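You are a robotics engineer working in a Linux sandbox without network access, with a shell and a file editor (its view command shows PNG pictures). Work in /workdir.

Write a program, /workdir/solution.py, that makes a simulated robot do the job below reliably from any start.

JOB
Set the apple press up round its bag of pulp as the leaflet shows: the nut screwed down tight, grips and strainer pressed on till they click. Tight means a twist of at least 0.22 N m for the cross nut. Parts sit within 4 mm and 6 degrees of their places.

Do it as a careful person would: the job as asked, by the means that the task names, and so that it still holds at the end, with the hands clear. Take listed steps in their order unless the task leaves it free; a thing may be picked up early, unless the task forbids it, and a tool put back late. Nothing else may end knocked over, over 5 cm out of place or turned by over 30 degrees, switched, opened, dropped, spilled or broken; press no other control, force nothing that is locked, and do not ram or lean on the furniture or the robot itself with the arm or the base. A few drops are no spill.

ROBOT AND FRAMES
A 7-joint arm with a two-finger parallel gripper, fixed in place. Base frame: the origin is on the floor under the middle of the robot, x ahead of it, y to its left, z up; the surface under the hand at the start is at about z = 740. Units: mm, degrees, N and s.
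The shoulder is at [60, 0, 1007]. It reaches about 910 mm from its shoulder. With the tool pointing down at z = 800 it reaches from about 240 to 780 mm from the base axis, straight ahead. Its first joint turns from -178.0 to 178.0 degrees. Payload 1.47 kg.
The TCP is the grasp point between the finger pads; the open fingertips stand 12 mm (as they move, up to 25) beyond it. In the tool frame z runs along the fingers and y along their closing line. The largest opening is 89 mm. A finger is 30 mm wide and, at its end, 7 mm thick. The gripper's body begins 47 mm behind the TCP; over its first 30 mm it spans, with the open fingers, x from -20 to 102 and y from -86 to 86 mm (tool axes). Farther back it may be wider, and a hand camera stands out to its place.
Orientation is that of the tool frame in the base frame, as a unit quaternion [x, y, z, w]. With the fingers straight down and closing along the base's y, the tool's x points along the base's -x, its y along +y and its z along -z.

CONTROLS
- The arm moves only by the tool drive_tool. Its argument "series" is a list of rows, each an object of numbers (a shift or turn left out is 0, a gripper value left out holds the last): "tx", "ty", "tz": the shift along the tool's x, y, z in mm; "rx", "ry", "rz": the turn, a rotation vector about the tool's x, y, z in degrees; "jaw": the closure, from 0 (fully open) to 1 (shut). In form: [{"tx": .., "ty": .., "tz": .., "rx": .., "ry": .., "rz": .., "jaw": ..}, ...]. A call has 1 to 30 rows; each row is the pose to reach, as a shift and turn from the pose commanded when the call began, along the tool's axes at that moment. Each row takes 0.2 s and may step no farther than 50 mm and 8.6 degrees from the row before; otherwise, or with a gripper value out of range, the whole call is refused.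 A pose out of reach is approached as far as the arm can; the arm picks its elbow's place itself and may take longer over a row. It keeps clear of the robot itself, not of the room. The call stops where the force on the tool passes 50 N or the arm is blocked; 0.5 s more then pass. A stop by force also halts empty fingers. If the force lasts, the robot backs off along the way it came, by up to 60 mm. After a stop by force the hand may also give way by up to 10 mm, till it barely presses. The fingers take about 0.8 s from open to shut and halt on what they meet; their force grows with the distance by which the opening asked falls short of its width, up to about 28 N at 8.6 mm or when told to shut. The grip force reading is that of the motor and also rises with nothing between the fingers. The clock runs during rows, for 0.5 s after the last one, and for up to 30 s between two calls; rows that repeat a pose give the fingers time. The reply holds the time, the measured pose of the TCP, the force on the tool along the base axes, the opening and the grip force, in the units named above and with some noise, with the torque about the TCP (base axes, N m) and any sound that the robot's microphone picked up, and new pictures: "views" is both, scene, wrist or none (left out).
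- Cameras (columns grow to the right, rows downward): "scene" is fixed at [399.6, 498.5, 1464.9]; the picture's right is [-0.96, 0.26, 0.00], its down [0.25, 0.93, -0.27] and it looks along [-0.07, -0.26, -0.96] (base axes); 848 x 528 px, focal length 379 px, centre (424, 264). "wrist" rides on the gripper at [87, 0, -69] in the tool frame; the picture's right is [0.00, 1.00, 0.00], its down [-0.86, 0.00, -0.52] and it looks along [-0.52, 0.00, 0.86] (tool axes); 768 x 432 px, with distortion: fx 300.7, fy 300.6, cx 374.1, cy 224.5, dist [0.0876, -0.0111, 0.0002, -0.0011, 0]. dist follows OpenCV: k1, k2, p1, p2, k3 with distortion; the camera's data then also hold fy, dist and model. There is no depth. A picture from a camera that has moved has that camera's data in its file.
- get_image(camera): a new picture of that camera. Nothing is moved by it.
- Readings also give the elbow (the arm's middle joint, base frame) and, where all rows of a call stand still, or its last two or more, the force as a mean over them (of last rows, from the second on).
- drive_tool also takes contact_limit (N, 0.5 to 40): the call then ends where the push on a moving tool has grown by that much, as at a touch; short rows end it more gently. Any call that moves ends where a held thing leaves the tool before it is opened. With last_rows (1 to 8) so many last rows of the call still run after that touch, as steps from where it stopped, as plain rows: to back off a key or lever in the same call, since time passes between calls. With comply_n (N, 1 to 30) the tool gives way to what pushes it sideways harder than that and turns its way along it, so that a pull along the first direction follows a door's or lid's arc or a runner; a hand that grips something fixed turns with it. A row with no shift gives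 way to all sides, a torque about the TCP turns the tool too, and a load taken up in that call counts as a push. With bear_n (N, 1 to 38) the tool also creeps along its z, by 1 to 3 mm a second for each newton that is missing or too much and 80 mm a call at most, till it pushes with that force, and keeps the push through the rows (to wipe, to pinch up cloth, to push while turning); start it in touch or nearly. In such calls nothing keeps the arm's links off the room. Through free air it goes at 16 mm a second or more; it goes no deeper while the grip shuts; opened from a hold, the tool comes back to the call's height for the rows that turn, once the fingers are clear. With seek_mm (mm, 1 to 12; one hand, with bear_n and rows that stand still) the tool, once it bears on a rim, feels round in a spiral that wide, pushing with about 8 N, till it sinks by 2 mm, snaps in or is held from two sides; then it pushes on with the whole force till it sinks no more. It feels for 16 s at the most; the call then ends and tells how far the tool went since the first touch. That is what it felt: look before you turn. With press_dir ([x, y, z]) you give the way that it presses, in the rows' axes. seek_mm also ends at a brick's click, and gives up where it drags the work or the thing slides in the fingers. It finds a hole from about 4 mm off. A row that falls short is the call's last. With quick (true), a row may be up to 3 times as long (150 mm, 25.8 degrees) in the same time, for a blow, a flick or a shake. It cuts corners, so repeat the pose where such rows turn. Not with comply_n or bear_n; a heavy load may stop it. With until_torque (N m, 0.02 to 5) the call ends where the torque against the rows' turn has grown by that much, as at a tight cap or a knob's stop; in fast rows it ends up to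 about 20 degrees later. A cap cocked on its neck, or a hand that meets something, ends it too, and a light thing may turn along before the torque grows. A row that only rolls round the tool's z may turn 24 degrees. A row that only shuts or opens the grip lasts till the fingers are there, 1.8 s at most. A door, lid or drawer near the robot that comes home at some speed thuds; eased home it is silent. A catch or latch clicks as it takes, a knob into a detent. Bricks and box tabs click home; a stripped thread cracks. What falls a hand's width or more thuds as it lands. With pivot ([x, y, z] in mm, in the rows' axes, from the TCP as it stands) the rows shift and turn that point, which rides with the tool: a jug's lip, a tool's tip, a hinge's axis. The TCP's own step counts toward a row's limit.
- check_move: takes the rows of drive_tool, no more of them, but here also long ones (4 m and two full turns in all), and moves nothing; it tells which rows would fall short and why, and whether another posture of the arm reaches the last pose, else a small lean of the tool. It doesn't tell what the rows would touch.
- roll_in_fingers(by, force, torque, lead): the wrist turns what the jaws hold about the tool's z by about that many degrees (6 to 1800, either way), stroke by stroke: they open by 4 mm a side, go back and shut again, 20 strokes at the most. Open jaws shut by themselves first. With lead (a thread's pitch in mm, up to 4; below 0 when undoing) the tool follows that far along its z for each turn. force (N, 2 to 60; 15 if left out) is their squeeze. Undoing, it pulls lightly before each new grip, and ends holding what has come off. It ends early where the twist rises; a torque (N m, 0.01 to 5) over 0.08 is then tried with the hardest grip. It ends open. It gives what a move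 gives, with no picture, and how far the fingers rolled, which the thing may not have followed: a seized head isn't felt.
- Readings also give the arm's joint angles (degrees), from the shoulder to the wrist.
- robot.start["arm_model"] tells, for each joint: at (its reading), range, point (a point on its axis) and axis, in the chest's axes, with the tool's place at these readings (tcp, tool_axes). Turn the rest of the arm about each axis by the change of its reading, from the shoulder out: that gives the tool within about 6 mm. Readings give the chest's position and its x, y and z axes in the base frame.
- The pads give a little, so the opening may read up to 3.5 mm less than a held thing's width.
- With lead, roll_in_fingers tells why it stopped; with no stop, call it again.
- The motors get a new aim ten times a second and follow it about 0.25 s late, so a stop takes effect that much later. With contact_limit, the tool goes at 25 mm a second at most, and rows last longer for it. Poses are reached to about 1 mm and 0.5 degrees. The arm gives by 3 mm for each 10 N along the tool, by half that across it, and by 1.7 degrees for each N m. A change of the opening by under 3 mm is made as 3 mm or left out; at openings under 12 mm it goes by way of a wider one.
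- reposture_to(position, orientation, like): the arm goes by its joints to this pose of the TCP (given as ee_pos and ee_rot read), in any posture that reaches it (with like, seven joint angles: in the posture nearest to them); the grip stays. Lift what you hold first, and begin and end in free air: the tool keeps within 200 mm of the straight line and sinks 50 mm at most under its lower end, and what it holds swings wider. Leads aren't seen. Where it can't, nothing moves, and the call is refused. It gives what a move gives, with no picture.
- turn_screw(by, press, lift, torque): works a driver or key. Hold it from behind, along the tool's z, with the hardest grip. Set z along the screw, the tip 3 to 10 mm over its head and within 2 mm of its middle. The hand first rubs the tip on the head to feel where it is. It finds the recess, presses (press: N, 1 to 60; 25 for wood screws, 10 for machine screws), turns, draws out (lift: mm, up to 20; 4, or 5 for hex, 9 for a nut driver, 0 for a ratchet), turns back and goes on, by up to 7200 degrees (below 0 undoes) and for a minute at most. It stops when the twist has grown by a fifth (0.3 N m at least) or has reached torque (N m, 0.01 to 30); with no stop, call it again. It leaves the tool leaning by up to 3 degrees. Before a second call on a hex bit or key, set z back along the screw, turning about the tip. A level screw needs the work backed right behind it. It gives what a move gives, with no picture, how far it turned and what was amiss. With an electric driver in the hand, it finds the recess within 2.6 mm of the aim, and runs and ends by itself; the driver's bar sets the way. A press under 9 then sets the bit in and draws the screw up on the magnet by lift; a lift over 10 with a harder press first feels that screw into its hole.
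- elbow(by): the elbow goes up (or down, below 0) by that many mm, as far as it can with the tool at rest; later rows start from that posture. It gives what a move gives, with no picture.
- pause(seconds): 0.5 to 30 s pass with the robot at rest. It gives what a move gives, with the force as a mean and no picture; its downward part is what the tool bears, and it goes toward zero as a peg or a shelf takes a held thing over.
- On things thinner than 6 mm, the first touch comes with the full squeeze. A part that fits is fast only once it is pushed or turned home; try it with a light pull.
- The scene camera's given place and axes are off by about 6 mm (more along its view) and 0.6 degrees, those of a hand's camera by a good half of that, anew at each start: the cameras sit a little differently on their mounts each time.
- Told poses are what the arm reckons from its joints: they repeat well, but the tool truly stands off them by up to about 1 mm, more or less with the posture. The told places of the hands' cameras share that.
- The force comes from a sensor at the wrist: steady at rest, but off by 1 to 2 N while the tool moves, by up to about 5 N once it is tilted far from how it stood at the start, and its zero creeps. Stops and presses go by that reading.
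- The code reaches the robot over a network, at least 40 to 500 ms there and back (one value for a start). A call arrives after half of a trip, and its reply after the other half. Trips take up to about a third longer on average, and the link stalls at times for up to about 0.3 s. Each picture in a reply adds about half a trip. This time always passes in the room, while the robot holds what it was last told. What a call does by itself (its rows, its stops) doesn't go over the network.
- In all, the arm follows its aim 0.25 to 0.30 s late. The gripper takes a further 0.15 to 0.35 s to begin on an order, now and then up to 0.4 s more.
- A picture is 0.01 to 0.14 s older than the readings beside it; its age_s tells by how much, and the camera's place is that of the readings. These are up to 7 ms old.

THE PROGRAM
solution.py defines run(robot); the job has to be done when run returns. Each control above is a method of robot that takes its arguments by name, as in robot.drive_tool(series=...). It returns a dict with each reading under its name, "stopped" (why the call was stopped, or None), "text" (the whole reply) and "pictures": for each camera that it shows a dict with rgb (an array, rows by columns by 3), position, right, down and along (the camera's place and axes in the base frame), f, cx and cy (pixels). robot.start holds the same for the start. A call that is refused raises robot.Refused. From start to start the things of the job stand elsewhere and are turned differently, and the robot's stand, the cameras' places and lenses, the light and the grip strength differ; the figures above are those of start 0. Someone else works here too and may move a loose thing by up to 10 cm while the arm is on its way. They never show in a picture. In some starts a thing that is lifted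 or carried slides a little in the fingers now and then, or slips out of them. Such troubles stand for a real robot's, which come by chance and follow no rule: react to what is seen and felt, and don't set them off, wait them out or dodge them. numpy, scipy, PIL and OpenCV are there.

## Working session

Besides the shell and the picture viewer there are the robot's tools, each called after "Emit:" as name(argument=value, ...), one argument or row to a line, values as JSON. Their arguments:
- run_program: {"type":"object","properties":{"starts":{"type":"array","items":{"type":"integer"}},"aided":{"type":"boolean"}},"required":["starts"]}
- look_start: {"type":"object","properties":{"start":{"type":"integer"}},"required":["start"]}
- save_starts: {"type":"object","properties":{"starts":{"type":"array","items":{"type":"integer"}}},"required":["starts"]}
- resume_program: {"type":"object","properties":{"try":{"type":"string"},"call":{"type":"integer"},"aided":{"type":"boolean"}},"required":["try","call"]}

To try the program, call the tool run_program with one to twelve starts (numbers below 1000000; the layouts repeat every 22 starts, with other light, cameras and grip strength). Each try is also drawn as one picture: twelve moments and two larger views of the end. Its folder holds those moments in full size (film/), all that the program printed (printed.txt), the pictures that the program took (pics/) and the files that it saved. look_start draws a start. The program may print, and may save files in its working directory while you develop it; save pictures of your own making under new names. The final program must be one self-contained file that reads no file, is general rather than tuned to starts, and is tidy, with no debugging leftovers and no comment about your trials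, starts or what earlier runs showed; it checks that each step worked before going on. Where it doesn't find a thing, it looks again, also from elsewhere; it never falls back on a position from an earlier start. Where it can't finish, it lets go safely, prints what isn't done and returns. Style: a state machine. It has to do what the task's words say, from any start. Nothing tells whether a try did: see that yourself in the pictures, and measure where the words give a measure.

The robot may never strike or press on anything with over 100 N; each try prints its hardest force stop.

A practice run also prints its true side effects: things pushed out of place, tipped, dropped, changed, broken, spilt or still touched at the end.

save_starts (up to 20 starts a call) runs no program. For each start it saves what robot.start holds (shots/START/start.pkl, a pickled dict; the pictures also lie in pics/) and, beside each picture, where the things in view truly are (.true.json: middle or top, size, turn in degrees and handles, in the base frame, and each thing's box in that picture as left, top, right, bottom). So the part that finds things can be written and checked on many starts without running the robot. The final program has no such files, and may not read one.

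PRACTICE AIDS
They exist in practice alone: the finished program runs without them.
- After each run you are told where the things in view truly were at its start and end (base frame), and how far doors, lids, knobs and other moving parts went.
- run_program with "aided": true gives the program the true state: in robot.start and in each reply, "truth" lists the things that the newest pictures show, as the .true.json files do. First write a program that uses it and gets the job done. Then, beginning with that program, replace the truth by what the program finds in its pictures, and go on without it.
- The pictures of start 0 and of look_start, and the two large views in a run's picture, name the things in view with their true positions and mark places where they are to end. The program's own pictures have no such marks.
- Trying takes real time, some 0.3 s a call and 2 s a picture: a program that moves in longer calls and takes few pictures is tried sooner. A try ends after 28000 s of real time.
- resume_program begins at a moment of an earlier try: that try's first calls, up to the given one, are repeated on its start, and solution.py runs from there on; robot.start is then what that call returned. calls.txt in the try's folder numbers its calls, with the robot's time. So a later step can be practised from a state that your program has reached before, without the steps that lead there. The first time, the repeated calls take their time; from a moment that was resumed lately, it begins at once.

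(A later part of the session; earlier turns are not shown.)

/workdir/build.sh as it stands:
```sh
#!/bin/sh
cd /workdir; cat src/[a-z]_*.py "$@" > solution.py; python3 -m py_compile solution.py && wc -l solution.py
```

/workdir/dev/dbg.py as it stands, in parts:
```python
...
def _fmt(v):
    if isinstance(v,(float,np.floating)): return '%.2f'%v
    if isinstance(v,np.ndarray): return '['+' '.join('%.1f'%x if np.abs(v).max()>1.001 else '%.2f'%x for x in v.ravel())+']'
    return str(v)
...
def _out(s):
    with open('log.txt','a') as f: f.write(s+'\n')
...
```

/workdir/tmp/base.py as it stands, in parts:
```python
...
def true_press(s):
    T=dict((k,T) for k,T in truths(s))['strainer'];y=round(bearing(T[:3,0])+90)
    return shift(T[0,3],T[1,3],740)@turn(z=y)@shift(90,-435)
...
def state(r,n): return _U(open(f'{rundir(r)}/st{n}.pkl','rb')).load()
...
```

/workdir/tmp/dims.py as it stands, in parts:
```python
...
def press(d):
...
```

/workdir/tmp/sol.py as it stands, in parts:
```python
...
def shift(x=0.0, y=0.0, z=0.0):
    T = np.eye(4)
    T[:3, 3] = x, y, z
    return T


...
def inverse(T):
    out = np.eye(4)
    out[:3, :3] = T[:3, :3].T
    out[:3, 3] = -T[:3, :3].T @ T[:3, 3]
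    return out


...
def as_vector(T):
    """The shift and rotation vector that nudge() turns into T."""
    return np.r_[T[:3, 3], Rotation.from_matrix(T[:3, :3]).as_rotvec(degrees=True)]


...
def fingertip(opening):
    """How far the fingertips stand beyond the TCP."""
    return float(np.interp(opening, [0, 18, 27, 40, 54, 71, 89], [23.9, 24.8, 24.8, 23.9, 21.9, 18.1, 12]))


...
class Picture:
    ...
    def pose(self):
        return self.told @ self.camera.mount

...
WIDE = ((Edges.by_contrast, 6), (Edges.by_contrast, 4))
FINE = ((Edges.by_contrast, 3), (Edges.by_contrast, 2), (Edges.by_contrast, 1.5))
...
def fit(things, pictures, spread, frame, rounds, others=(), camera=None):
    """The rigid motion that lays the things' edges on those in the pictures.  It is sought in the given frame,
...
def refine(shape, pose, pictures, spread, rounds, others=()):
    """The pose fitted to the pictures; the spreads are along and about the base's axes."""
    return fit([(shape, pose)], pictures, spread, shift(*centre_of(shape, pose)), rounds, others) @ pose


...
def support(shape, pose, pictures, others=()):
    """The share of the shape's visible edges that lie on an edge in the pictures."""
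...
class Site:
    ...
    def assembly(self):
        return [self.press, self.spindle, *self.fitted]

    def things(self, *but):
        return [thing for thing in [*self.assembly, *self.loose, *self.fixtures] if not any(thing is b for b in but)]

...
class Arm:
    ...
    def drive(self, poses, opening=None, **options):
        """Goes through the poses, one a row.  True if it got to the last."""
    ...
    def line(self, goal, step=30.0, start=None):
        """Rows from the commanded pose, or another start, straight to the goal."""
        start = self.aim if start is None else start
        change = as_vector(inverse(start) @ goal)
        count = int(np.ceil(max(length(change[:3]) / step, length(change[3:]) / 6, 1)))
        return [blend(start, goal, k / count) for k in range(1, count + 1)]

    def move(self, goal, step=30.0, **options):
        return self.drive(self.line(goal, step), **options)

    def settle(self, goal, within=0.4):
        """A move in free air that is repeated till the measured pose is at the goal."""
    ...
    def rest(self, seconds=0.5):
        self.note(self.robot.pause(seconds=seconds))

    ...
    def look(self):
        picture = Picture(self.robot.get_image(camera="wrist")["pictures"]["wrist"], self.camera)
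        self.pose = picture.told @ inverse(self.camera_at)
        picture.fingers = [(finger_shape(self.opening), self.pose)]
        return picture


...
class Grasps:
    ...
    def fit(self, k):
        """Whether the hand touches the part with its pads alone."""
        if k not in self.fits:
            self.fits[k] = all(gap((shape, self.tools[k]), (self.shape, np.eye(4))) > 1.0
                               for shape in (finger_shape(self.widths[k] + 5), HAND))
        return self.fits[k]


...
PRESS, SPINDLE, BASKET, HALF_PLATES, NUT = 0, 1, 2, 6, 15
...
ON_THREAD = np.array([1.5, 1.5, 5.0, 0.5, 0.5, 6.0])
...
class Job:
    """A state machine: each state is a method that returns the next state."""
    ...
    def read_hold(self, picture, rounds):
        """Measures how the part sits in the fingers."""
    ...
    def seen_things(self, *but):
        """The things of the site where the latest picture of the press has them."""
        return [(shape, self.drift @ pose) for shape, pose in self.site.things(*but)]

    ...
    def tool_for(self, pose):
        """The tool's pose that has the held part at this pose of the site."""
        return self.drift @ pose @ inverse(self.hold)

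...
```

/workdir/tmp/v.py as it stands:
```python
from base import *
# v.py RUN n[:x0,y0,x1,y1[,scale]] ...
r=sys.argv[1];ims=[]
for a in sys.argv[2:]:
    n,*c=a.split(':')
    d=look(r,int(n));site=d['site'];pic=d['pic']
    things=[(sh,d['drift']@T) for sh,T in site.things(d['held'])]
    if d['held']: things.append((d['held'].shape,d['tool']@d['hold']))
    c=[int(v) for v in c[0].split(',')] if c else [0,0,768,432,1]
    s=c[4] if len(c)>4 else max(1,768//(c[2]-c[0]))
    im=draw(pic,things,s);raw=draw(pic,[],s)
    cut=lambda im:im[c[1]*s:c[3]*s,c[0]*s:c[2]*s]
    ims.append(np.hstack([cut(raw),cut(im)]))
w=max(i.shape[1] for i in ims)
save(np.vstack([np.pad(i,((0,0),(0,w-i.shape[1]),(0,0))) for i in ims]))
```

```bash
cd /workdir; ls runs | tail -12; ./lg 023_start54 590 720 500
```

```text
018_start2
018_start3
018_start5
018_start7
018_start9
019_start7
020_start7
022_start0
023_start44
023_start49
023_start51
023_start54

inspect #616: | look 617 | press [0.06 0.46 -0.09 0.09 0.03 0.25] | placed 0.69 [0.81 -0.13 0.32 0.11 0.10 -0.00]
plan #617: | plan grip fit it 3.12 [347.6 164.1 751.3] [-2.1 0.0 18.3] [0.77 -0.64]
approach #617: | look 621 | seen 0.91 [-0.3 1.8 0.1]
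grasp #621: | grasp 24.00 24.00 [0.14 -0.68 -0.29 0.03 -0.14 0.11] [1.4 0.3 0.5]
lift #626: | lifted 24.00 [1.4 0.4 0.0] [-0.01 0.18 0.10] | look 629 | hold 0.77 1 [0.9 -0.1 -0.2 0.2 3.0 0.1]
line_up #632: | look 633 | hold 0.89 1 [0.62 0.15 -0.79 -0.08 -0.62 0.02] | press [-0.16 0.72 0.52 0.00 0.11 0.09] | frame [-1.6 2.6 260.3 -0.1 0.2 137.6] [-0.13 0.02 -0.00 -0.00 0.00 0.07]
lower #636: | lowered 0 17.85 True [1.5 1.3 1.5] [0.13 -0.60] | look 639 | hold 0.90 1 [-0.0 0.0 -0.6 -0.1 -2.3 -0.1] | press [-0.21 0.73 0.61 0.00 0.08 0.14] | frame [-1.8 2.4 260.3 -0.1 0.2 137.9] [0.02 0.27 -0.00 -0.00 0.00 0.28] | lowered 1 16.79 True [2.9 1.5 1.7] [0.21 -0.77] | drive_tool.heard: snap | STOP drive_tool: stopped in row 2: it sank and bears again, or is held from two sides | sought -0.81 [3.0 1.5 0.2]
inspect #646: | look 647 | press [-0.44 0.56 0.99 0.08 0.10 -0.06] | placed 0.88 [-5.6 -1.3 1.0 -0.2 0.0 0.0]
plan #647: | plan grip fit it 0.47 [321.6 439.4 1041.6] [2.1 -0.0 15.2] [0.17 -0.98]
approach #647: | look 651 | press [-0.04 0.34 0.05 0.03 0.04 0.11] | seen 0.90 [-0.62 -0.02 -0.12]
grasp #651: | grasp 24.00 24.00 [-0.6 1.1 -0.2 -0.2 -0.2 0.4] [3.1 1.0 0.6]
lift #655: | drive_tool.heard: pop | lifted 24.00 [0.50 0.10 0.40] [0.01 0.08 0.00] | look 658 | hold 0.73 1 [0.2 -0.0 1.1 -0.2 -1.2 -0.0]
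line_up #661: | look 662 | hold 0.85 1 [-0.02 -0.04 0.03 -0.11 0.41 -0.01] | press [-0.02 0.23 -0.07 0.09 0.06 0.05] | frame [-1.8 2.4 260.3 -0.1 0.2 137.9] [0.00 0.00 0.00 0.00 -0.00 0.00]
lower #665: | lowered 0 19.03 True [0.20 0.40 0.90] [-0.13 -0.94] | look 668 | hold 0.88 1 [-0.29 -0.02 0.24 -0.01 -0.38 0.00] | press [0.02 0.41 -0.18 0.09 0.09 0.12] | frame [-1.8 2.4 260.3 -0.1 0.2 137.9] [0.00 0.00 0.00 0.00 -0.00 0.00] | lowered 1 19.04 True [0.2 0.3 1.4] [-0.56 -0.15] | STOP drive_tool: stopped in row 2: it sank and bears again, or is held from two sides | sought 7.14 [0.0 0.7 1.3] | lowered 2 10.34 True [0.2 1.4 1.1] [-1.0 -5.1] | STOP drive_tool: stopped in row 2: it san
inspect #678: | look 679 | press [-0.07 0.32 -0.16 0.07 0.10 0.14] | placed 0.86 [-5.4 -2.7 1.7 0.7 -0.3 0.0]
plan #679: | plan grip fit it 0.44 [320.5 438.7 1042.4] [2.0 0.5 15.2] [0.17 -0.98]
approach #679: | look 683 | press [0.10 0.31 0.11 0.02 0.06 0.06] | seen 0.89 [0.56 -0.11 0.27]
grasp #683: | grasp 23.10 24.00 [-0.52 0.17 -0.39 0.03 -0.18 -0.03] [2.2 -0.4 0.9]
lift #687: | lifted 23.10 [0.60 0.40 0.20] [-0.02 0.09 -0.01] | look 690 | hold 0.75 1 [0.7 0.1 1.1 -0.3 -0.6 -0.0]
line_up #693: | look 694 | hold 0.83 1 [0.14 -0.08 -0.33 -0.19 0.79 -0.02] | press [0.43 0.02 -0.38 0.11 0.04 0.14] | frame [-1.8 2.4 260.3 -0.1 0.2 137.9] [0.00 0.00 0.00 0.00 -0.00 0.00]
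lower #697: | lowered 0 19.35 True [0.50 0.40 0.70] [0.21 -0.34] | look 700 | hold 0.82 1 [-0.08 -0.07 0.02 -0.09 -0.01 -0.01] | press [0.13 0.26 -0.11 0.10 0.10 0.15] | frame [-1.8 2.4 260.3 -0.1 0.2 137.9] [0.00 0.00 0.00 0.00 -0.00 0.00] | lowered 1 18.80 True [0.40 0.20 1.00] [0.09 -0.13] | STOP drive_tool: stopped in row 2: it sank and bears again, or is held from two sides | sought 0.10 [0.4 0.4 1.7]
inspect #707: | look 708 | press [0.02 0.11 -0.01 0.10 0.06 0.17] | placed 0.80 [-3.7 -3.7 1.4 0.3 -0.2 0.0]
plan #708: | plan grip fit it 0.44 [320.8 439.7 1042.1] [1.8 1.0 15.2] [0.17 -0.98]
approach #708: | look 712 | press [0.03 0.36 0.19 0.06 0.13 0.17] | seen 0.89 [0.27 0.03 0.48]
grasp #712: | grasp 23.50 24.00 [-0.20 0.65 0.39 0.24 -0.37 -0.04] [1.1 0.5 0.9]
lift #717: | lifted 23.50 [0.40 0.40 0.40] [-0.03 0.07 -0.02] | look 720 | hold 0.67 1 [-0.18 0.11 0.30 -0.36 -0.82 -0.04]
```

```bash
cd /workdir/tmp; python3 v.py 023_start54 617 639 647
```

```text
(no output)
```

View /workdir/tmp/a.png

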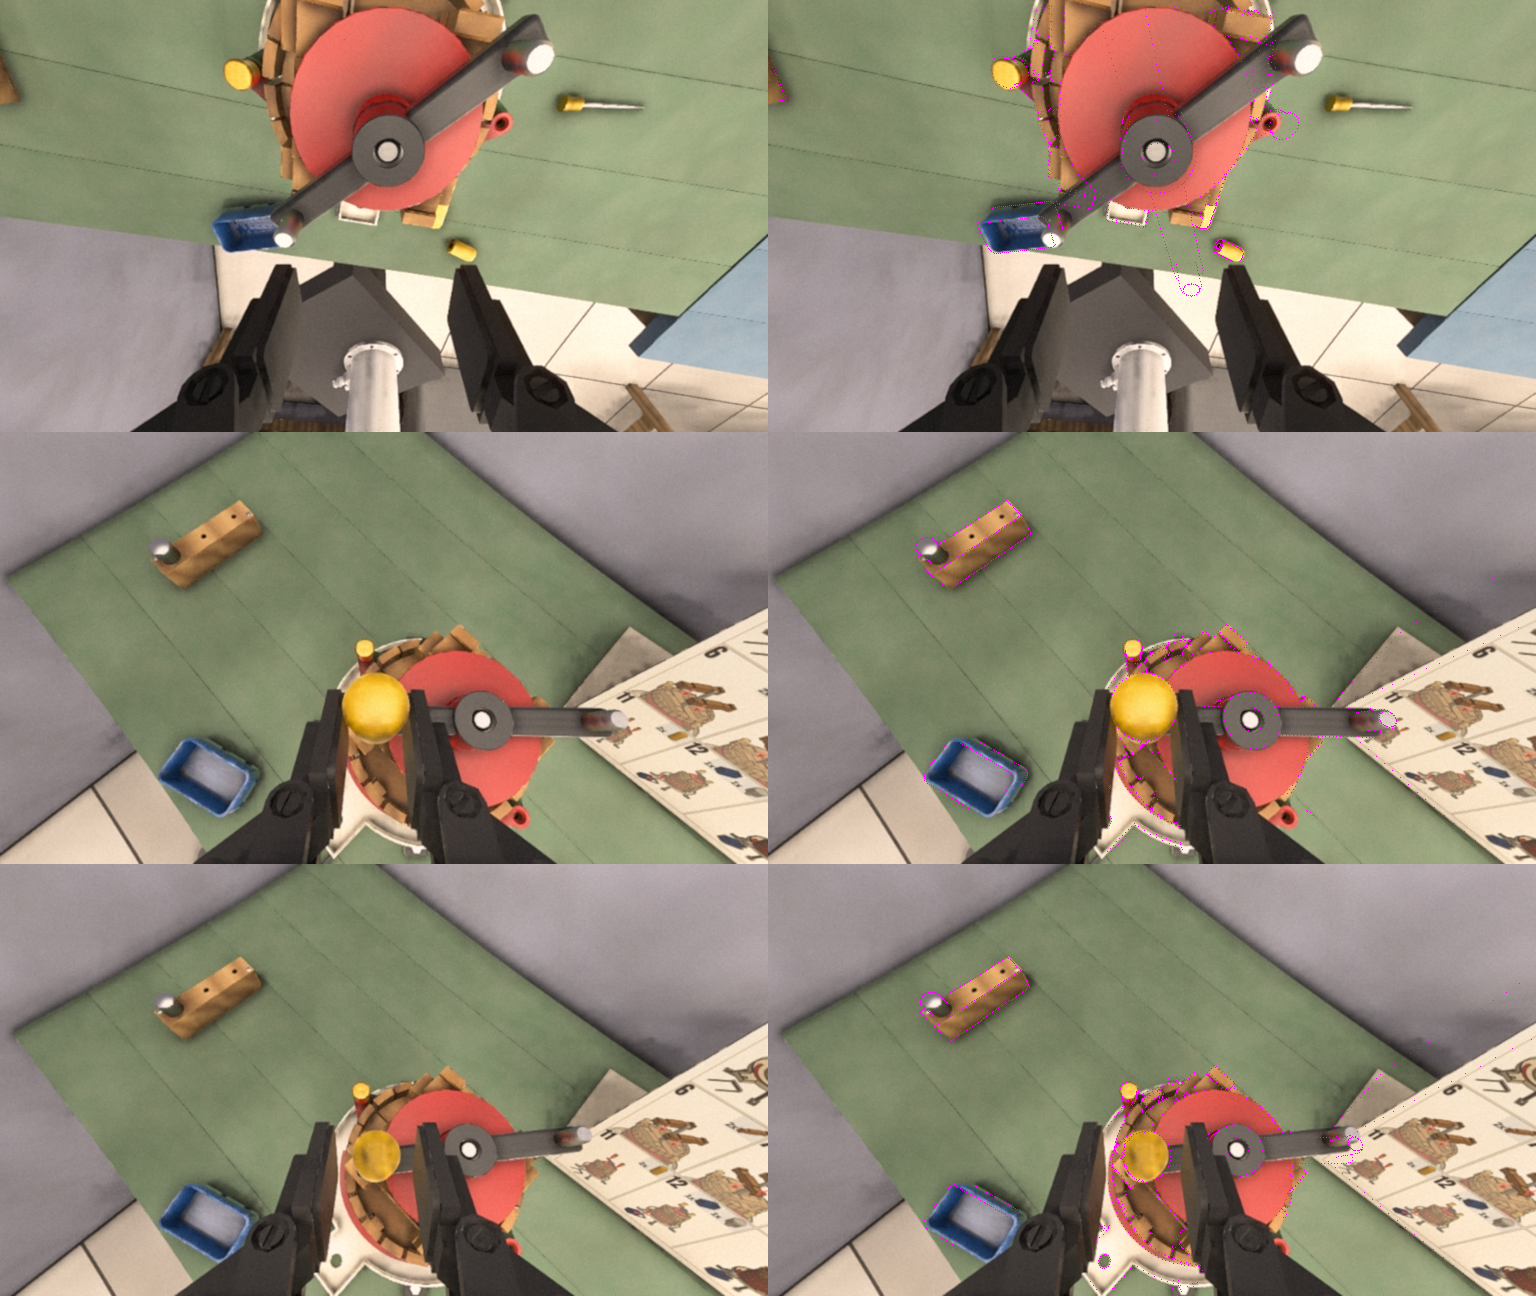

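```bash
cd /workdir; ./lg 023_start54 570 615 2500 | grep -E "^spin" | tr '|' '\n' | grep -E "spin" | tail -22; ./lg 023_start44 400 900 2500 | grep -E "^spin" | tr '|' '\n' | grep -E "spin" | tail -22; for r in runs/0[12]*; do [ -f $r/log.txt ] && awk -v r=$r '/plan grip/{g=1} /plan (dish|strainer)/{g=0} g&&/lowered|sought|hold|placed|heard/{sub(/^ +/,"");printf "%s | ", $0} g&&/^plan/{printf "\n%s ", r}' $r/log.txt; done | cut -c1-600 | head -60
```

```text
 spin 299.16 0.03 [0.40 -0.60 0.10] False 
 spin 449.89 0.03 [-0.60 0.50 0.20] False 
 spin 598.45 0.01 [0.30 -0.20 0.00] False 
 spin 750.17 0.02 [-0.60 0.10 0.20] False 
 spin 898.62 0.04 [0.30 0.90 -0.10] False 
 spin 1049.60 -0.01 [0.10 0.00 0.00] False 
 spin 1199.47 -0.01 [0.00 0.00 0.10] False 
 spin 1348.70 0.01 [0.20 0.00 0.10] False 
 spin 1500.12 -0.01 [0.00 -0.20 0.00] False 
 spin 1648.39 0.03 [1.1 -0.2 0.0] False 
 spin 1799.96 0.02 [-1.1 -0.3 0.1] False 
 spin 1948.99 -0.01 [0.00 -0.20 0.00] False 
 spin 2090.00 0.01 [0.20 0.00 0.00] True 
 spin 2093.00 0.09 [2.2 -1.5 1.6] False 
 spin 2096.00 0.20 [2.4 -5.1 2.7] False 
 spin 2099.00 0.21 [4.2 -4.3 2.4] False 
 spin 2102.00 0.25 [3.4 -6.1 2.5] False 
 spin 2105.00 0.26 [5.1 -6.0 2.2] False 
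 spin 2108.00 0.27 [5.6 -7.3 2.2] False 
 spin 2111.00 0.29 [5.4 -8.4 2.2] False 
 spin 2114.00 0.34 [6.3 -9.4 2.0] False 
 spin 2117.00 0.38 [6.9 -10.5 1.3] False
 spin 300.40 0.03 [0.40 -0.80 -0.10] False 
 spin 450.43 0.03 [-0.40 0.80 -0.60] False 
 spin 600.96 0.03 [0.40 -0.40 -0.20] False 
 spin 750.00 0.05 [-0.90 0.00 0.20] False 
 spin 901.12 0.04 [0.50 0.60 -0.50] False 
 spin 1050.14 0.02 [-0.20 -0.30 -0.40] False 
 spin 1200.73 0.02 [-0.10 0.10 -0.30] False 
 spin 1350.69 0.04 [0.60 -0.70 -0.40] False 
 spin 1500.15 0.02 [0.10 0.20 0.20] False 
 spin 1651.10 0.03 [0.30 0.10 0.30] False 
 spin 1799.98 0.04 [-0.30 -0.60 -0.20] False 
 spin 1950.97 0.04 [0.40 0.70 -0.30] False 
 spin 2082.89 0.02 [0.30 -0.10 -0.10] True 
 spin 2085.89 0.01 [-0.20 -0.10 -0.20] False 
 spin 2088.89 0.01 [0.20 0.10 -0.10] False 
 spin 2091.89 0.12 [1.2 -2.3 0.1] False 
 spin 2094.89 0.22 [2.4 -4.1 0.5] False 
 spin 2097.89 0.27 [1.3 -6.1 1.5] False 
 spin 2100.89 0.26 [2.6 -5.8 1.8] False 
 spin 2103.89 0.31 [3.1 -7.6 1.6] False 
 spin 2106.89 0.32 [3.6 -8.5 1.4] False 
 spin 2109.89 0.40 [3.5 -10.7 1.6] False
hold 0.82 1 [-0.04 -0.15 0.60 -0.16 -0.03 0.13] | hold 0.89 1 [0.32 -0.10 -0.94 0.06 -0.10 -0.00] | lowered 0 1.01 True [0.40 0.00 0.00] [0.31 -0.17] | 
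runs/017_start4 hold 0.79 1 [0.3 -0.5 1.2 -0.3 1.9 -0.4] | hold 0.90 1 [-0.1 -0.2 -0.1 0.0 -1.5 -0.0] | lowered 0 14.16 True [0.10 -0.60 -0.10] [0.96 0.53] | hold 0.92 1 [-0.09 -0.04 0.13 0.06 -0.25 0.04] | lowered 1 -1.76 True [0.40 -0.10 0.70] [0.33 0.19] | placed 0.86 [-0.4 1.0 2.5 0.6 0.2 -165.0] | drive_tool.heard: snap | placed 0.85 [-0.6 0.1 1.4 1.3 1.3 -165.1] | 
runs/017_start4 hold 0.88 1 [-0.79 -0.47 0.37 -0.02 0.73 0.35] | hold 0.87 1 [-0.02 -0.11 -0.05 0.01 -0.06 0.07] | lowered 0 -0.04 True [0.00 -0.50 -0.70] [-0.12 -0.12] | 
runs/017_start4 hold 0.90 1 [0.25 -0.63 0.99 0.31 0.00 -0.09] | hold 0.87 1 [0.24 -0.08 -0.20 0.01 -0.16 -0.02] | lowered 0 6.22 True [1.1 0.5 -1.5] [-0.24 0.79] | hold 0.89 1 [-0.00 -0.02 -0.00 -0.03 0.16 -0.03] | lowered 1 13.16 True [0.10 0.70 -1.00] [-0.53 0.75] | sought -3.34 [3.4 4.7 5.7] [1.3 1.4] | placed 0.92 [0.3 -0.3 1.4 0.0 0.1 -58.1] | drive_tool.heard: snap | placed 0.91 [-0.3 -1.8 0.9 1.2 -0.3 -57.8] | 
runs/017_start4 hold 0.80 1 [-0.65 -0.56 0.70 0.54 -0.02 -0.01] | hold 0.77 1 [-1.1 -0.2 1.6 0.2 -0.5 0.0] | lowered 0 10.35 True [0.20 -0.40 0.80] [0.23 -0.67] | hold 0.75 1 [-0.04 -0.07 0.23 0.06 -0.72 0.01] | lowered 1 16.26 True [-0.40 -0.10 0.70] [0.17 -0.18] | drive_tool.heard: snap | sought -1.54 [2.0 0.1 -0.8] [0.77 -0.98] | placed 0.80 [-0.9 0.1 0.9 -0.9 0.4 104.8] | 
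runs/018_start3 hold 0.74 1 [-0.65 -0.37 0.64 0.38 -0.19 -0.02] | hold 0.75 1 [-0.63 -0.15 0.57 0.04 -0.52 0.04] | lowered 0 3.18 True [-0.30 0.90 0.10] [0.11 0.34] | hold 0.65 1 [-0.12 -0.13 0.40 -0.03 -0.84 0.07] | lowered 1 2.36 True [-0.6 1.2 0.5] [-0.20 0.56] | placed 0.90 [1.0 -0.0 1.4 -0.1 -0.4 -60.4] | drive_tool.heard: snap | placed 0.92 [0.0 0.9 1.7 0.3 -0.2 -60.6] | 
runs/018_start3 hold 0.86 1 [0.51 -0.20 0.07 0.01 -0.63 0.06] | hold 0.80 1 [0.22 0.03 -0.32 -0.05 -0.61 0.01] | lowered 0 1.04 True [0.5 0.2 1.2] [-0.76 0.37] | placed 0.89 [0.9 0.4 1.8 -0.0 -0.1 -0.0] | drive_tool.heard: snap | placed 0.86 [0.2 -0.0 1.5 -0.6 -0.3 -0.0] | 
runs/023_start44 hold 0.83 1 [-0.53 -0.21 -0.53 0.20 -0.70 0.00] | hold 0.86 1 [0.03 0.04 0.01 -0.03 -0.92 -0.00] | lowered 0 9.93 True [0.1 1.4 0.2] [0.2 1.1] | hold 0.85 1 [0.12 -0.03 -0.03 0.06 -0.65 -0.01] | lowered 1 18.29 True [0.40 0.30 0.60] [0.07 0.20] | sought 1.29 [7.3 -1.3 9.0] | placed 0.89 [-2.5 4.3 1.2 0.0 0.1 -0.0] | 
runs/023_start44 hold 0.84 1 [-0.2 -0.2 0.3 0.5 -1.2 0.1] | hold 0.89 1 [0.11 -0.02 -0.02 0.28 -0.02 0.03] | lowered 0 18.39 True [0.50 0.50 0.90] [0.00 0.48] | hold 0.85 1 [-0.01 -0.02 0.02 0.06 -0.42 0.01] | lowered 1 18.42 True [0.0 0.2 1.1] [-0.13 -0.60] | sought 12.22 [0.60 0.70 0.30] | lowered 2 15.52 True [0.70 0.30 0.70] [1.9 -0.4] | sought 9.02 [0.9 0.1 1.4] | lowered 3 11.22 True [1.2 0.5 0.2] [-0.55 -0.88] | sought 2.32 [1.5 0.6 0.5] | placed 0.93 [-1.8 2.6 3.2 1.0 -0.3 0.0] | 
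runs/023_start44 hold 0.79 1 [0.1 -0.2 0.9 0.6 -1.5 0.1] | hold 0.86 1 [0.04 -0.05 0.06 0.40 -0.05 0.04] | lowered 0 19.70 True [0.40 0.40 0.90] [-0.15 -0.22] | hold 0.85 1 [-0.23 0.04 0.23 -0.04 -0.75 -0.00] | lowered 1 19.40 True [0.50 0.20 1.00] [0.04 -0.23] | sought 0.60 [0.2 0.1 2.1] | placed 0.92 [-0.0 2.7 2.3 0.8 -0.3 0.0] | drive_tool.heard: snap | placed 0.94 [-0.1 1.2 1.9 1.2 -0.2 0.0] | 
runs/023_start44 hold 0.77 1 [0.9 -0.1 -0.2 0.2 3.0 0.1] | hold 0.89 1 [0.62 0.15 -0.79 -0.08 -0.62 0.02] | lowered 0 17.85 True [1.5 1.3 1.5] [0.13 -0.60] | hold 0.90 1 [-0.0 0.0 -0.6 -0.1 -2.3 -0.1] | lowered 1 16.79 True [2.9 1.5 1.7] [0.21 -0.77] | drive_tool.heard: snap | sought -0.81 [3.0 1.5 0.2] | placed 0.88 [-5.6 -1.3 1.0 -0.2 0.0 0.0] | 
runs/023_start54 drive_tool.heard: pop | hold 0.73 1 [0.2 -0.0 1.1 -0.2 -1.2 -0.0] | hold 0.85 1 [-0.02 -0.04 0.03 -0.11 0.41 -0.01] | lowered 0 19.03 True [0.20 0.40 0.90] [-0.13 -0.94] | hold 0.88 1 [-0.29 -0.02 0.24 -0.01 -0.38 0.00] | lowered 1 19.04 True [0.2 0.3 1.4] [-0.56 -0.15] | sought 7.14 [0.0 0.7 1.3] | lowered 2 10.34 True [0.2 1.4 1.1] [-1.0 -5.1] | sought -0.06 [0.5 0.7 2.5] | placed 0.86 [-5.4 -2.7 1.7 0.7 -0.3 0.0] | 
runs/023_start54 hold 0.75 1 [0.7 0.1 1.1 -0.3 -0.6 -0.0] | hold 0.83 1 [0.14 -0.08 -0.33 -0.19 0.79 -0.02] | lowered 0 19.35 True [0.50 0.40 0.70] [0.21 -0.34] | hold 0.82 1 [-0.08 -0.07 0.02 -0.09 -0.01 -0.01] | lowered 1 18.80 True [0.40 0.20 1.00] [0.09 -0.13] | sought 0.10 [0.4 0.4 1.7] | placed 0.80 [-3.7 -3.7 1.4 0.3 -0.2 0.0] | 
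runs/023_start54 hold 0.67 1 [-0.18 0.11 0.30 -0.36 -0.82 -0.04] | hold 0.83 1 [0.1 -0.1 -0.5 -0.3 1.0 -0.0] | lowered 0 18.85 True [0.3 0.0 1.2] [-0.39 0.46] | hold 0.82 1 [-0.08 -0.05 0.05 -0.09 0.16 -0.01] | lowered 1 18.95 True [0.40 0.50 0.80] [0.51 0.11] | sought 0.15 [0.1 -0.1 2.7] | placed 0.69 [-2.0 -4.7 1.7 0.6 -1.6 0.0] | 
runs/023_start54 hold 0.76 1 [0.22 -0.00 0.52 -0.46 -0.11 -0.04] | hold 0.86 1 [0.06 -0.07 0.05 -0.20 0.32 -0.02] | lowered 0 18.48 True [0.30 0.20 1.00] [-0.33 0.64] | hold 0.86 1 [-0.03 -0.01 0.04 -0.10 0.10 -0.01] | lowered 1 18.58 True [0.5 0.2 1.2] [0.26 -0.22] | sought 9.38 [0.9 0.5 1.2] | lowered 2 12.18 True [0.5 1.9 0.5] [0.1 -5.3] | sought 3.98 [-5.3 0.7 8.9] | lowered 3 4.38 True [0.4 1.2 0.5] [0.6 -3.0] | sought -1.52 [0.3 0.6 2.1] | placed 0.61 [-0.6 -3.6 0.5 -1.8 -2.3 -0.0] | drive_tool.heard: snap | placed 0.84 [-1.8 -2.4 0.3 0.3 -0.3 0.0] | 
runs/023_start54 hold 0.85 1 [0.30 0.07 0.50 -0.05 -0.96 0.05] | hold 0.81 1 [0.04 -0.05 -0.13 0.05 -0.28 -0.05] | lowered 0 19.21 True [1.6 0.8 2.1] [-0.41 0.62] | hold 0.81 1 [-0.05 -0.02 0.04 0.04 -0.03 -0.06] | lowered 1 19.21 True [1.7 0.7 2.4] [-0.43 -0.19] | sought 0.51 [1.6 0.8 3.6] | placed 0.88 [8.6 0.3 1.9 0.1 -1.7 0.0] | 
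runs/023_start54 hold 0.71 1 [-0.35 0.00 -0.04 -0.52 -0.34 -0.05] | hold 0.70 1 [0.15 -0.13 -0.10 -0.25 0.54 -0.02] | lowered 0 19.63 True [0.50 0.20 1.00] [0.24 0.24] | hold 0.80 1 [0.11 -0.00 -0.22 -0.04 0.29 -0.00] | lowered 1 19.79 True [0.3 0.1 1.3] [0.04 -0.40] | sought 0.99 [0.4 1.1 2.1] | placed 0.89 [5.5 4.1 3.5 0.1 -0.4 0.0] | 
runs/023_start54 hold 0.68 1 [-0.1 0.0 0.8 -0.5 -1.2 -0.0] | hold 0.77 1 [0.14 -0.07 -0.14 -0.13 0.28 -0.01] | lowered 0 21.13 True [0.40 0.40 0.70] [-0.40 0.35] | hold 0.83 1 [0.09 -0.04 -0.04 -0.21 0.13 -0.02] | lowered 1 20.67 True [0.40 0.20 0.90] [-0.35 -0.13] | sought 3.57 [0.4 -0.3 1.4] | lowered 2 11.07 True [0.80 0.50 0.40] [-0.5 -5.2] | sought -17.83 [0.60 -0.20 0.90] | drive_tool.heard: thud | placed 0.39 [8.1 -7.4 -16.9 0.9 -0.5 0.0] | 
runs/023_start54 hold 0.84 1 [0.49 0.08 0.52 -0.03 0.48 -0.01] | hold 0.84 1 [0.28 -0.02 0.01 0.01 -0.27 -0.00] | lowered 0 -5.83 False [1.9 1.0 1.0] [0.39 0.39] | drive_tool.heard: thud | placed 0.28 [0.5 0.2 -4.8 -0.6 -0.1 -0.0] | 
runs/023_start54 hold 0.81 1 [-1.1 0.0 -0.4 -0.0 1.1 -0.1] | hold 0.77 1 [-0.56 0.05 -0.50 -0.00 0.22 -0.06] | lowered 0 0.36 True [0.70 0.00 0.50] [0.62 0.27] | 
runs/023_start54 hold 0.88 1 [0.38 0.01 -0.01 -0.04 -0.48 -0.01] | hold 0.62 1 [0.27 0.02 0.08 -0.24 -0.25 -0.14] | lowered 0 -5.19 False [1.6 0.6 1.1] [0.01 0.24] | drive_tool.heard: thud | placed 0.36 [2.1 -0.1 -4.0 0.4 -1.7 0.0] | 
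```

```bash
cd /workdir; ls runs/023_start54/st6[0-4]*; cat > dev/x.py <<'EOF'
RESUME=('/workdir/runs/023_start54/st636.pkl','experiment')
def _exp(self):
    arm=self.arm;goal=self.tool_for(self.move.route[-1]);nut=self.drift@self.site.assembly[NUT].pose
    R=nut[:3,:3]
    def rep(tag):
        _out(f'{tag}: t{self.robot.clock:.1f} off {_fmt((arm.pose-goal)[:3,3]@R)} rot {_fmt(as_vector(inverse(goal)@arm.pose)[3:])} F {_fmt((arm.force-idle)@R)} T {_fmt(arm.torque)} {arm.stopped}')
    for mode in ('limit','comply','bear'):
      for off in ((0,0),(1,0),(-1,0),(2,0),(-2,0),(0,0.8),(0,-0.8)):
        g=shift(*R[:,:2]@off)@goal
        arm.settle(shift(z=25)@g);arm.rest();idle=arm.force.copy()
        _out(f'--- {mode} {off}')
        if mode=='limit':
            arm.drive(arm.line(shift(z=8)@g,1.2),contact_limit=3.5);rep('touch')
            if arm.stopped:
                z=arm.pose[2,3]-g[2,3]
                for d in (1.5,3):
                    arm.drive([shift(z=z-d)@g]*3);rep(f'  push {d}')
        elif mode=='comply':
            try:
                arm.drive([arm.aim]*10,bear_n=5,comply_n=1,press_dir=(-arm.aim[2,:3]).tolist());arm.aim=arm.pose;rep('comply')
            except self.robot.Refused: pass
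        else:
            arm.drive([arm.aim]*10,bear_n=5,press_dir=(-arm.aim[2,:3]).tolist());arm.aim=arm.pose;rep('bear')
        arm.move(shift(z=25+goal[2,3]-arm.aim[2,3])@arm.aim,4)
      p=arm.look();self.read_hold(p,WIDE+FINE)
      t=self.site.assembly[NUT];pose=refine(t.shape,nut,[p],ON_THREAD,WIDE+FINE,self.seen_things(t,self.held)+[(self.held.shape,arm.pose@self.hold)])
      _out('nut '+_fmt(as_vector(inverse(nut)@pose)))
Job.experiment=_exp
EOF
./build.sh dev/dbg.py dev/x.py
```

```text
runs/023_start54/st60.pkl
runs/023_start54/st617.pkl
runs/023_start54/st629.pkl
runs/023_start54/st636.pkl
runs/023_start54/st64.pkl
runs/023_start54/st647.pkl
2129 solution.py
```

Emit:
resume_program(
  try="023_start54",
  call=636,
)

```text
start 54: the program ran to its end; ended at 1437 s after 129 calls; force stops 0; side effects: press grip is still touched; picture: runs/024_start54/film.png
truly, at the start (base frame, mm): half plate middle [514.0, 229.0, 758.0], turned -37.0 degrees; half plate middle [594.0, 361.0, 758.0], turned -35.0 degrees; press block middle [196.0, 311.0, 752.0], turned -95.0 degrees; press block middle [280.0, 253.0, 752.0], turned 42.0 degrees; press block middle [425.0, 125.0, 752.0], turned 52.0 degrees; press block middle [476.0, 86.0, 752.0], turned 28.0 degrees; press block middle [622.0, -8.0, 752.0], turned -84.0 degrees; press block middle [522.0, 36.0, 752.0], turned -144.0 degrees; thrust plate middle [738.0, 133.0, 753.0], turned -98.0 degrees; blue juice dish middle [113.0, 388.0, 762.0], turned 64.0 degrees; green basket half middle [317.0, 699.0, 792.0], turned -125.0 degrees; red basket half middle [162.0, 575.0, 792.0], turned -41.0 degrees; basket pin middle [46.0, 730.0, 795.0], turned -45.0 degrees; basket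 pin middle [85.0, 769.0, 795.0], turned -45.0 degrees; cross nut middle [-114.0, 642.0, 755.0], turned 152.0 degrees; outlet strainer middle [8.0, 692.0, 791.0], turned -45.0 degrees
truly, at the end (base frame, mm): half plate middle [404.0, 474.0, 908.0], turned -45.0 degrees; half plate middle [350.0, 422.0, 908.0], turned 135.0 degrees; press block middle [403.0, 421.0, 962.0], turned -135.0 degrees; press block middle [349.0, 475.0, 962.0], turned 45.0 degrees; press block middle [403.0, 475.0, 946.0], turned 135.0 degrees; press block middle [349.0, 421.0, 946.0], turned 135.0 degrees; press block middle [350.0, 475.0, 930.0], turned -135.0 degrees; thrust plate middle [380.0, 448.0, 987.0], turned -53.0 degrees; blue juice dish middle [113.0, 388.0, 762.0], turned 64.0 degrees; green basket half middle [405.0, 477.0, 862.0], turned -45.0 degrees; red basket half middle [352.0, 422.0, 862.0], turned 135.0 degrees; basket pin middle [309.0, 519.0, 868.0], turned 15.0 degrees; basket pin middle [582.0, 267.0, 746.0], turned 55.0 degrees; cross nut middle [380.0, 448.0, 1020.0], turned 3.0 degrees; outlet strainer middle [7.0, 691.0, 791.0], turned -45.0 degrees; yellow grip middle [348.0, 248.0, 752.0], turned -135.0 degrees
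```

```bash
cd /workdir; cut -c1-220 runs/024_start54/log.txt | grep -v STOP
```

```text
--- limit (0, 0)
touch: t1250.9 off [-0.4 -0.2 17.4] rot [-0.02 0.14 0.06] F [-1.0 -0.2 0.6] T [-0.18 0.07 0.05] stopped in row 9: the force on the tool changed by as much as was asked; the commanded pose now lies on the row's line, as f
  push 1.5: t1252.3 off [-0.1 0.2 17.8] rot [-0.28 -0.12 0.04] F [-1.9 -1.6 1.8] T [-0.08 0.03 0.02] None
  push 3: t1253.7 off [-0.3 0.2 17.4] rot [-0.35 -0.05 0.01] F [-2.0 -0.9 3.6] T [-0.05 0.03 0.03] None
--- limit (1, 0)
touch: t1262.4 off [0.2 -0.1 18.3] rot [-0.13 0.24 0.10] F [-1.6 -0.5 0.2] T [-0.14 0.07 0.03] stopped in row 9: the force on the tool changed by as much as was asked; the commanded pose now lies on the row's line, as fa
  push 1.5: t1263.8 off [0.8 0.2 18.8] rot [-0.12 0.06 -0.34] F [-2.0 -0.9 2.8] T [-0.07 0.04 0.03] None
  push 3: t1265.2 off [0.8 0.3 18.7] rot [-0.13 0.13 -0.52] F [-2.0 -0.7 4.0] T [-0.06 0.03 0.03] None
--- limit (-1, 0)
touch: t1274.0 off [-0.9 0.1 7.5] rot [-0.13 0.24 0.10] F [-0.11 -0.20 0.20] T [-0.21 0.11 0.07] None
--- limit (2, 0)
touch: t1280.9 off [2.1 0.3 19.4] rot [-0.13 0.24 0.10] F [0.32 0.59 0.70] T [-0.13 0.14 0.08] stopped in row 9: the force on the tool changed by as much as was asked; the commanded pose now lies on the row's line, as fa
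  push 1.5: t1282.2 off [2.0 0.1 19.5] rot [-0.14 -0.05 -0.08] F [0.8 0.2 3.1] T [-0.11 0.13 0.07] None
  push 3: t1283.6 off [2.0 0.2 19.4] rot [-0.21 0.03 -0.11] F [1.1 0.8 4.4] T [-0.10 0.15 0.09] None
--- limit (-2, 0)
touch: t1291.2 off [-2.1 0.1 7.4] rot [-0.16 -0.30 0.18] F [-0.01 -0.20 0.30] T [-0.20 0.14 0.09] None
--- limit (0, 0.8)
touch: t1298.3 off [-0.9 0.1 16.9] rot [-0.16 -0.30 0.18] F [-0.00 -0.10 0.00] T [-0.18 0.11 0.06] stopped in row 10: the force on the tool changed by as much as was asked; the commanded pose now lies on the row's line, 
  push 1.5: t1299.7 off [-0.6 1.4 17.2] rot [-0.05 0.50 -0.31] F [-2.4 -1.1 1.8] T [-0.08 0.03 0.04] None
  push 3: t1301.1 off [-0.7 1.4 16.9] rot [-0.12 0.57 -0.34] F [-2.2 -0.9 3.7] T [-0.04 0.04 0.06] None
--- limit (0, -0.8)
touch: t1310.4 off [-0.9 -0.3 13.3] rot [-0.20 -0.41 0.08] F [-1.6 0.4 -0.8] T [-0.23 0.08 0.06] stopped in row 12: the force on the tool changed by as much as was asked; the commanded pose now lies on the row's line, as
  push 1.5: t1311.8 off [-0.9 -0.3 13.8] rot [-0.24 0.28 0.14] F [-3.6 1.2 0.5] T [-0.21 0.03 0.03] None
  push 3: t1313.2 off [-0.9 -0.2 12.3] rot [-0.31 0.21 0.11] F [-3.1 1.3 1.2] T [-0.18 0.04 0.05] None
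      look 682
   hold 0.84 1 [-0.6 -1.2 -0.1 -0.1 -1.2 -0.6]
nut [-0.53 -0.14 -0.92 -0.15 -0.01 0.34]
--- comply (0, 0)
comply: t1323.0 off [-0.8 0.1 14.9] rot [-0.37 -0.20 -0.36] F [-2.3 -0.7 0.9] T [-0.15 0.04 0.04] None
--- comply (1, 0)
comply: t1332.0 off [-0.2 0.4 16.5] rot [-0.41 0.49 -0.29] F [-1.8 -1.2 2.9] T [-0.10 0.04 0.05] None
--- comply (-1, 0)
comply: t1341.0 off [-1.5 -0.1 14.2] rot [0.20 0.22 0.16] F [0.00 0.10 0.10] T [-0.15 0.13 0.10] None
--- comply (2, 0)
comply: t1350.0 off [1.0 0.5 18.7] rot [-0.14 0.39 0.10] F [-0.7 1.2 4.7] T [-0.14 0.08 0.07] None
--- comply (-2, 0)
comply: t1358.8 off [-1.9 -0.3 14.0] rot [-0.18 0.21 -0.19] F [-0.20 0.11 -0.20] T [-0.15 0.14 0.11] None
--- comply (0, 0.8)
comply: t1367.7 off [-1.1 0.6 14.4] rot [0.09 -0.12 0.02] F [-1.0 -0.2 -0.1] T [-0.15 0.12 0.10] None
--- comply (0, -0.8)
comply: t1376.7 off [-0.9 -0.1 15.2] rot [-0.14 -0.05 -0.08] F [-2.5 0.9 1.1] T [-0.19 0.07 0.06] None
      look 725
   hold 0.89 1 [0.07 -0.16 -0.16 0.07 -0.04 -0.03]
nut [-0.03 0.08 -0.27 -0.14 -0.01 0.49]
--- bear (0, 0)
bear: t1386.3 off [-0.8 0.2 14.6] rot [-0.14 -0.05 -0.08] F [-2.8 -1.0 0.3] T [-0.14 0.06 0.05] None
--- bear (1, 0)
bear: t1394.1 off [-0.6 0.6 16.5] rot [0.11 0.21 -0.06] F [-1.9 1.4 3.2] T [-0.18 0.06 0.08] None
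--- bear (-1, 0)
bear: t1403.1 off [-1.7 -0.1 14.3] rot [0.34 -0.22 0.05] F [-0.10 -0.10 0.10] T [-0.19 0.14 0.10] None
--- bear (2, 0)
bear: t1410.9 off [1.6 0.0 19.3] rot [-0.12 0.06 -0.34] F [0.6 0.7 4.1] T [-0.10 0.14 0.12] None
--- bear (-2, 0)
bear: t1419.7 off [-1.1 0.3 14.2] rot [0.11 -0.23 -0.23] F [-0.10 0.00 0.10] T [-0.18 0.14 0.11] None
--- bear (0, 0.8)
bear: t1427.5 off [-0.9 0.3 13.7] rot [0.11 -0.23 -0.23] F [-0.31 -0.19 0.40] T [-0.18 0.12 0.09] None
--- bear (0, -0.8)
bear: t1435.2 off [-0.4 0.0 16.9] rot [-0.39 0.13 0.08] F [-2.7 -0.1 2.4] T [-0.14 0.04 0.06] None
      look 764
   hold 0.88 1 [-0.13 0.04 0.16 -0.23 0.02 -0.10]
nut [0.33 0.16 0.23 -0.16 -0.02 0.67]
```

```bash
cd /workdir/tmp; cat > t.py <<'EOF'
from base import *
s=state('023_start54',636)['d'];site=s['site']
print('press',as_vector(site.press.pose),'spindle',as_vector(site.spindle.pose))
print('nut',as_vector(site.assembly[NUT].pose),'drift',as_vector(s['drift']), 'nut seen',as_vector(s['drift']@site.assembly[NUT].pose))
print(as_vector(true_press(54)))
print('hold',s['hold'], inverse(s['move'].tool))
for t in site.fitted: print(t.kind,t.centre)
EOF
python3 t.py; ls ../runs/023_start54 | head -20; python3 v.py 023_start54 633:300,200,660,340,2 639:300,200,660,340,2
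```

```text
press [381.42 447.03 739.25  -0.     0.    44.67] spindle [379.15 447.66 739.25   0.    -0.    45.1 ]
nut [ 378.47  447.75  999.57    0.16   -0.17 -177.76] drift [-1.14 -1.32  1.61 -0.07  0.08  0.09] nut seen [ 377.99  448.28 1000.09    0.03   -0.28 -177.67]
calls.txt
film
film.png
log.txt
look100.pkl
look1000.pkl
look1004.pkl
look1011.pkl
look108.pkl
look112.pkl
look119.pkl
look123.pkl
look137.pkl
look141.pkl
look149.pkl
look153.pkl
look159.pkl
look167.pkl
look173.pkl
look176.pklTraceback (most recent call last):
  File "/workdir/tmp/t.py", line 5, in <module>
    print(as_vector(true_press(54)))
                    ~~~~~~~~~~^^^^
  File "/workdir/tmp/base.py", line 24, in true_press
    T=dict((k,T) for k,T in truths(s))['strainer'];y=round(bearing(T[:3,0])+90)
                            ~~~~~~^^^
  File "/workdir/tmp/base.py", line 20, in truths
    for t in json.load(open(f'/workdir/shots/{s}/pics/000_{c}.true.json'))['things']:
                       ~~~~^^^^^^^^^^^^^^^^^^^^^^^^^^^^^^^^^^^^^^^^^^^^^^
FileNotFoundError: [Errno 2] No such file or directory: '/workdir/shots/54/pics/000_scene.true.json'
```

View /workdir/tmp/a.png

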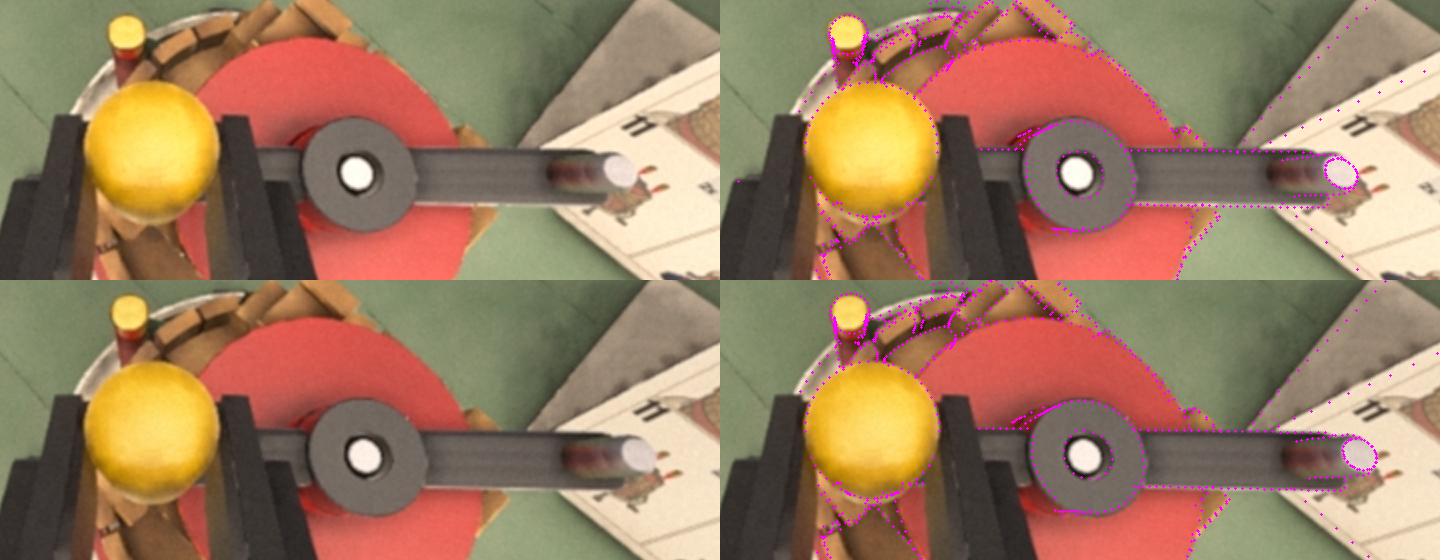

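```bash
cd /workdir/tmp; cat > t.py <<'EOF'
from base import *
s=state('023_start54',636)['d'];site=s['site']
print('hold',s['hold'], inverse(s['move'].tool))
for r,n in (('023_start54',629),('023_start54',633),('023_start54',639),('024',682),('024',725)):
    d=look(r,n);pic=d['pic'];tool=d['tool'];sh=d['held'].shape
    others=[(a,d['drift']@b) for a,b in d['site'].things(d['held'])]
    pose=tool@inverse(d['move'].tool)
    pads=tool@shift(z=fingertip(24)-8)
    for spread in ([2,.5,2,1,3,.7],[2,2,2,5,5,5]):
        p=fit([(sh,pose)],[pic],spread,pads,WIDE+FINE+FINE,others)@pose
        print(n,as_vector(inverse(pads)@p@inverse(pose)@pads),'bottom',(inverse(tool)@p)[:3,3],'sup',round(support(sh,p,[pic],others),2), 'open',d['opening'])
print(as_vector(pic.camera.mount))
EOF
python3 t.py;  python3 v.py 023_start54 629:310,215,450,335,5 639:310,215,450,335,5
```

```text
hold [[  0.67   0.     0.74 -10.29]
 [ -0.    -1.     0.     0.01]
 [  0.74  -0.    -0.67  37.68]
 [  0.     0.     0.     1.  ]] [[  0.64  -0.     0.77 -12.68]
 [ -0.    -1.     0.     0.  ]
 [  0.77  -0.    -0.64  38.16]
 [  0.     0.     0.     1.  ]]
629 [ 0.53  0.   -0.46 -0.13 -0.28 -0.06] bottom [-12.26   0.07  37.63] sup 0.85 open 24.0
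629 [ 0.52 -0.03 -0.45 -0.33 -0.3  -0.03] bottom [-12.28   0.1   37.64] sup 0.86 open 24.0
633 [ 0.98  0.09 -0.9   0.03 -0.45  0.06] bottom [-11.87   0.07  37.15] sup 0.85 open 24.0
633 [ 0.94  0.09 -0.86 -0.03 -0.47  0.21] bottom [-11.92   0.05  37.19] sup 0.84 open 24.0
639 [ 1.04  0.09 -1.03  0.01 -0.2   0.04] bottom [-11.72   0.08  37.08] sup 0.89 open 24.0
639 [ 1.02  0.13 -1.01  0.17 -0.2  -0.04] bottom [-11.74   0.08  37.1 ] sup 0.89 open 24.0
682 [ 0.4  -1.16 -0.6   0.45  0.54 -0.29] bottom [-12.08  -1.27  37.67] sup 0.81 open 24.0
682 [ 0.83 -1.15 -0.97  0.1   1.12 -1.22] bottom [-11.43  -0.92  37.43] sup 0.89 open 24.0
725 [ 0.1  -1.1  -0.31  0.5   0.65 -0.23] bottom [-12.34  -1.24  37.99] sup 0.75 open 24.0
725 [ 0.64 -1.18 -0.9   0.71  1.08 -0.85] bottom [-11.64  -1.26  37.49] sup 0.87 open 24.0
[-1.04  0.1   0.37 -0.37 -0.02 -0.23]
```

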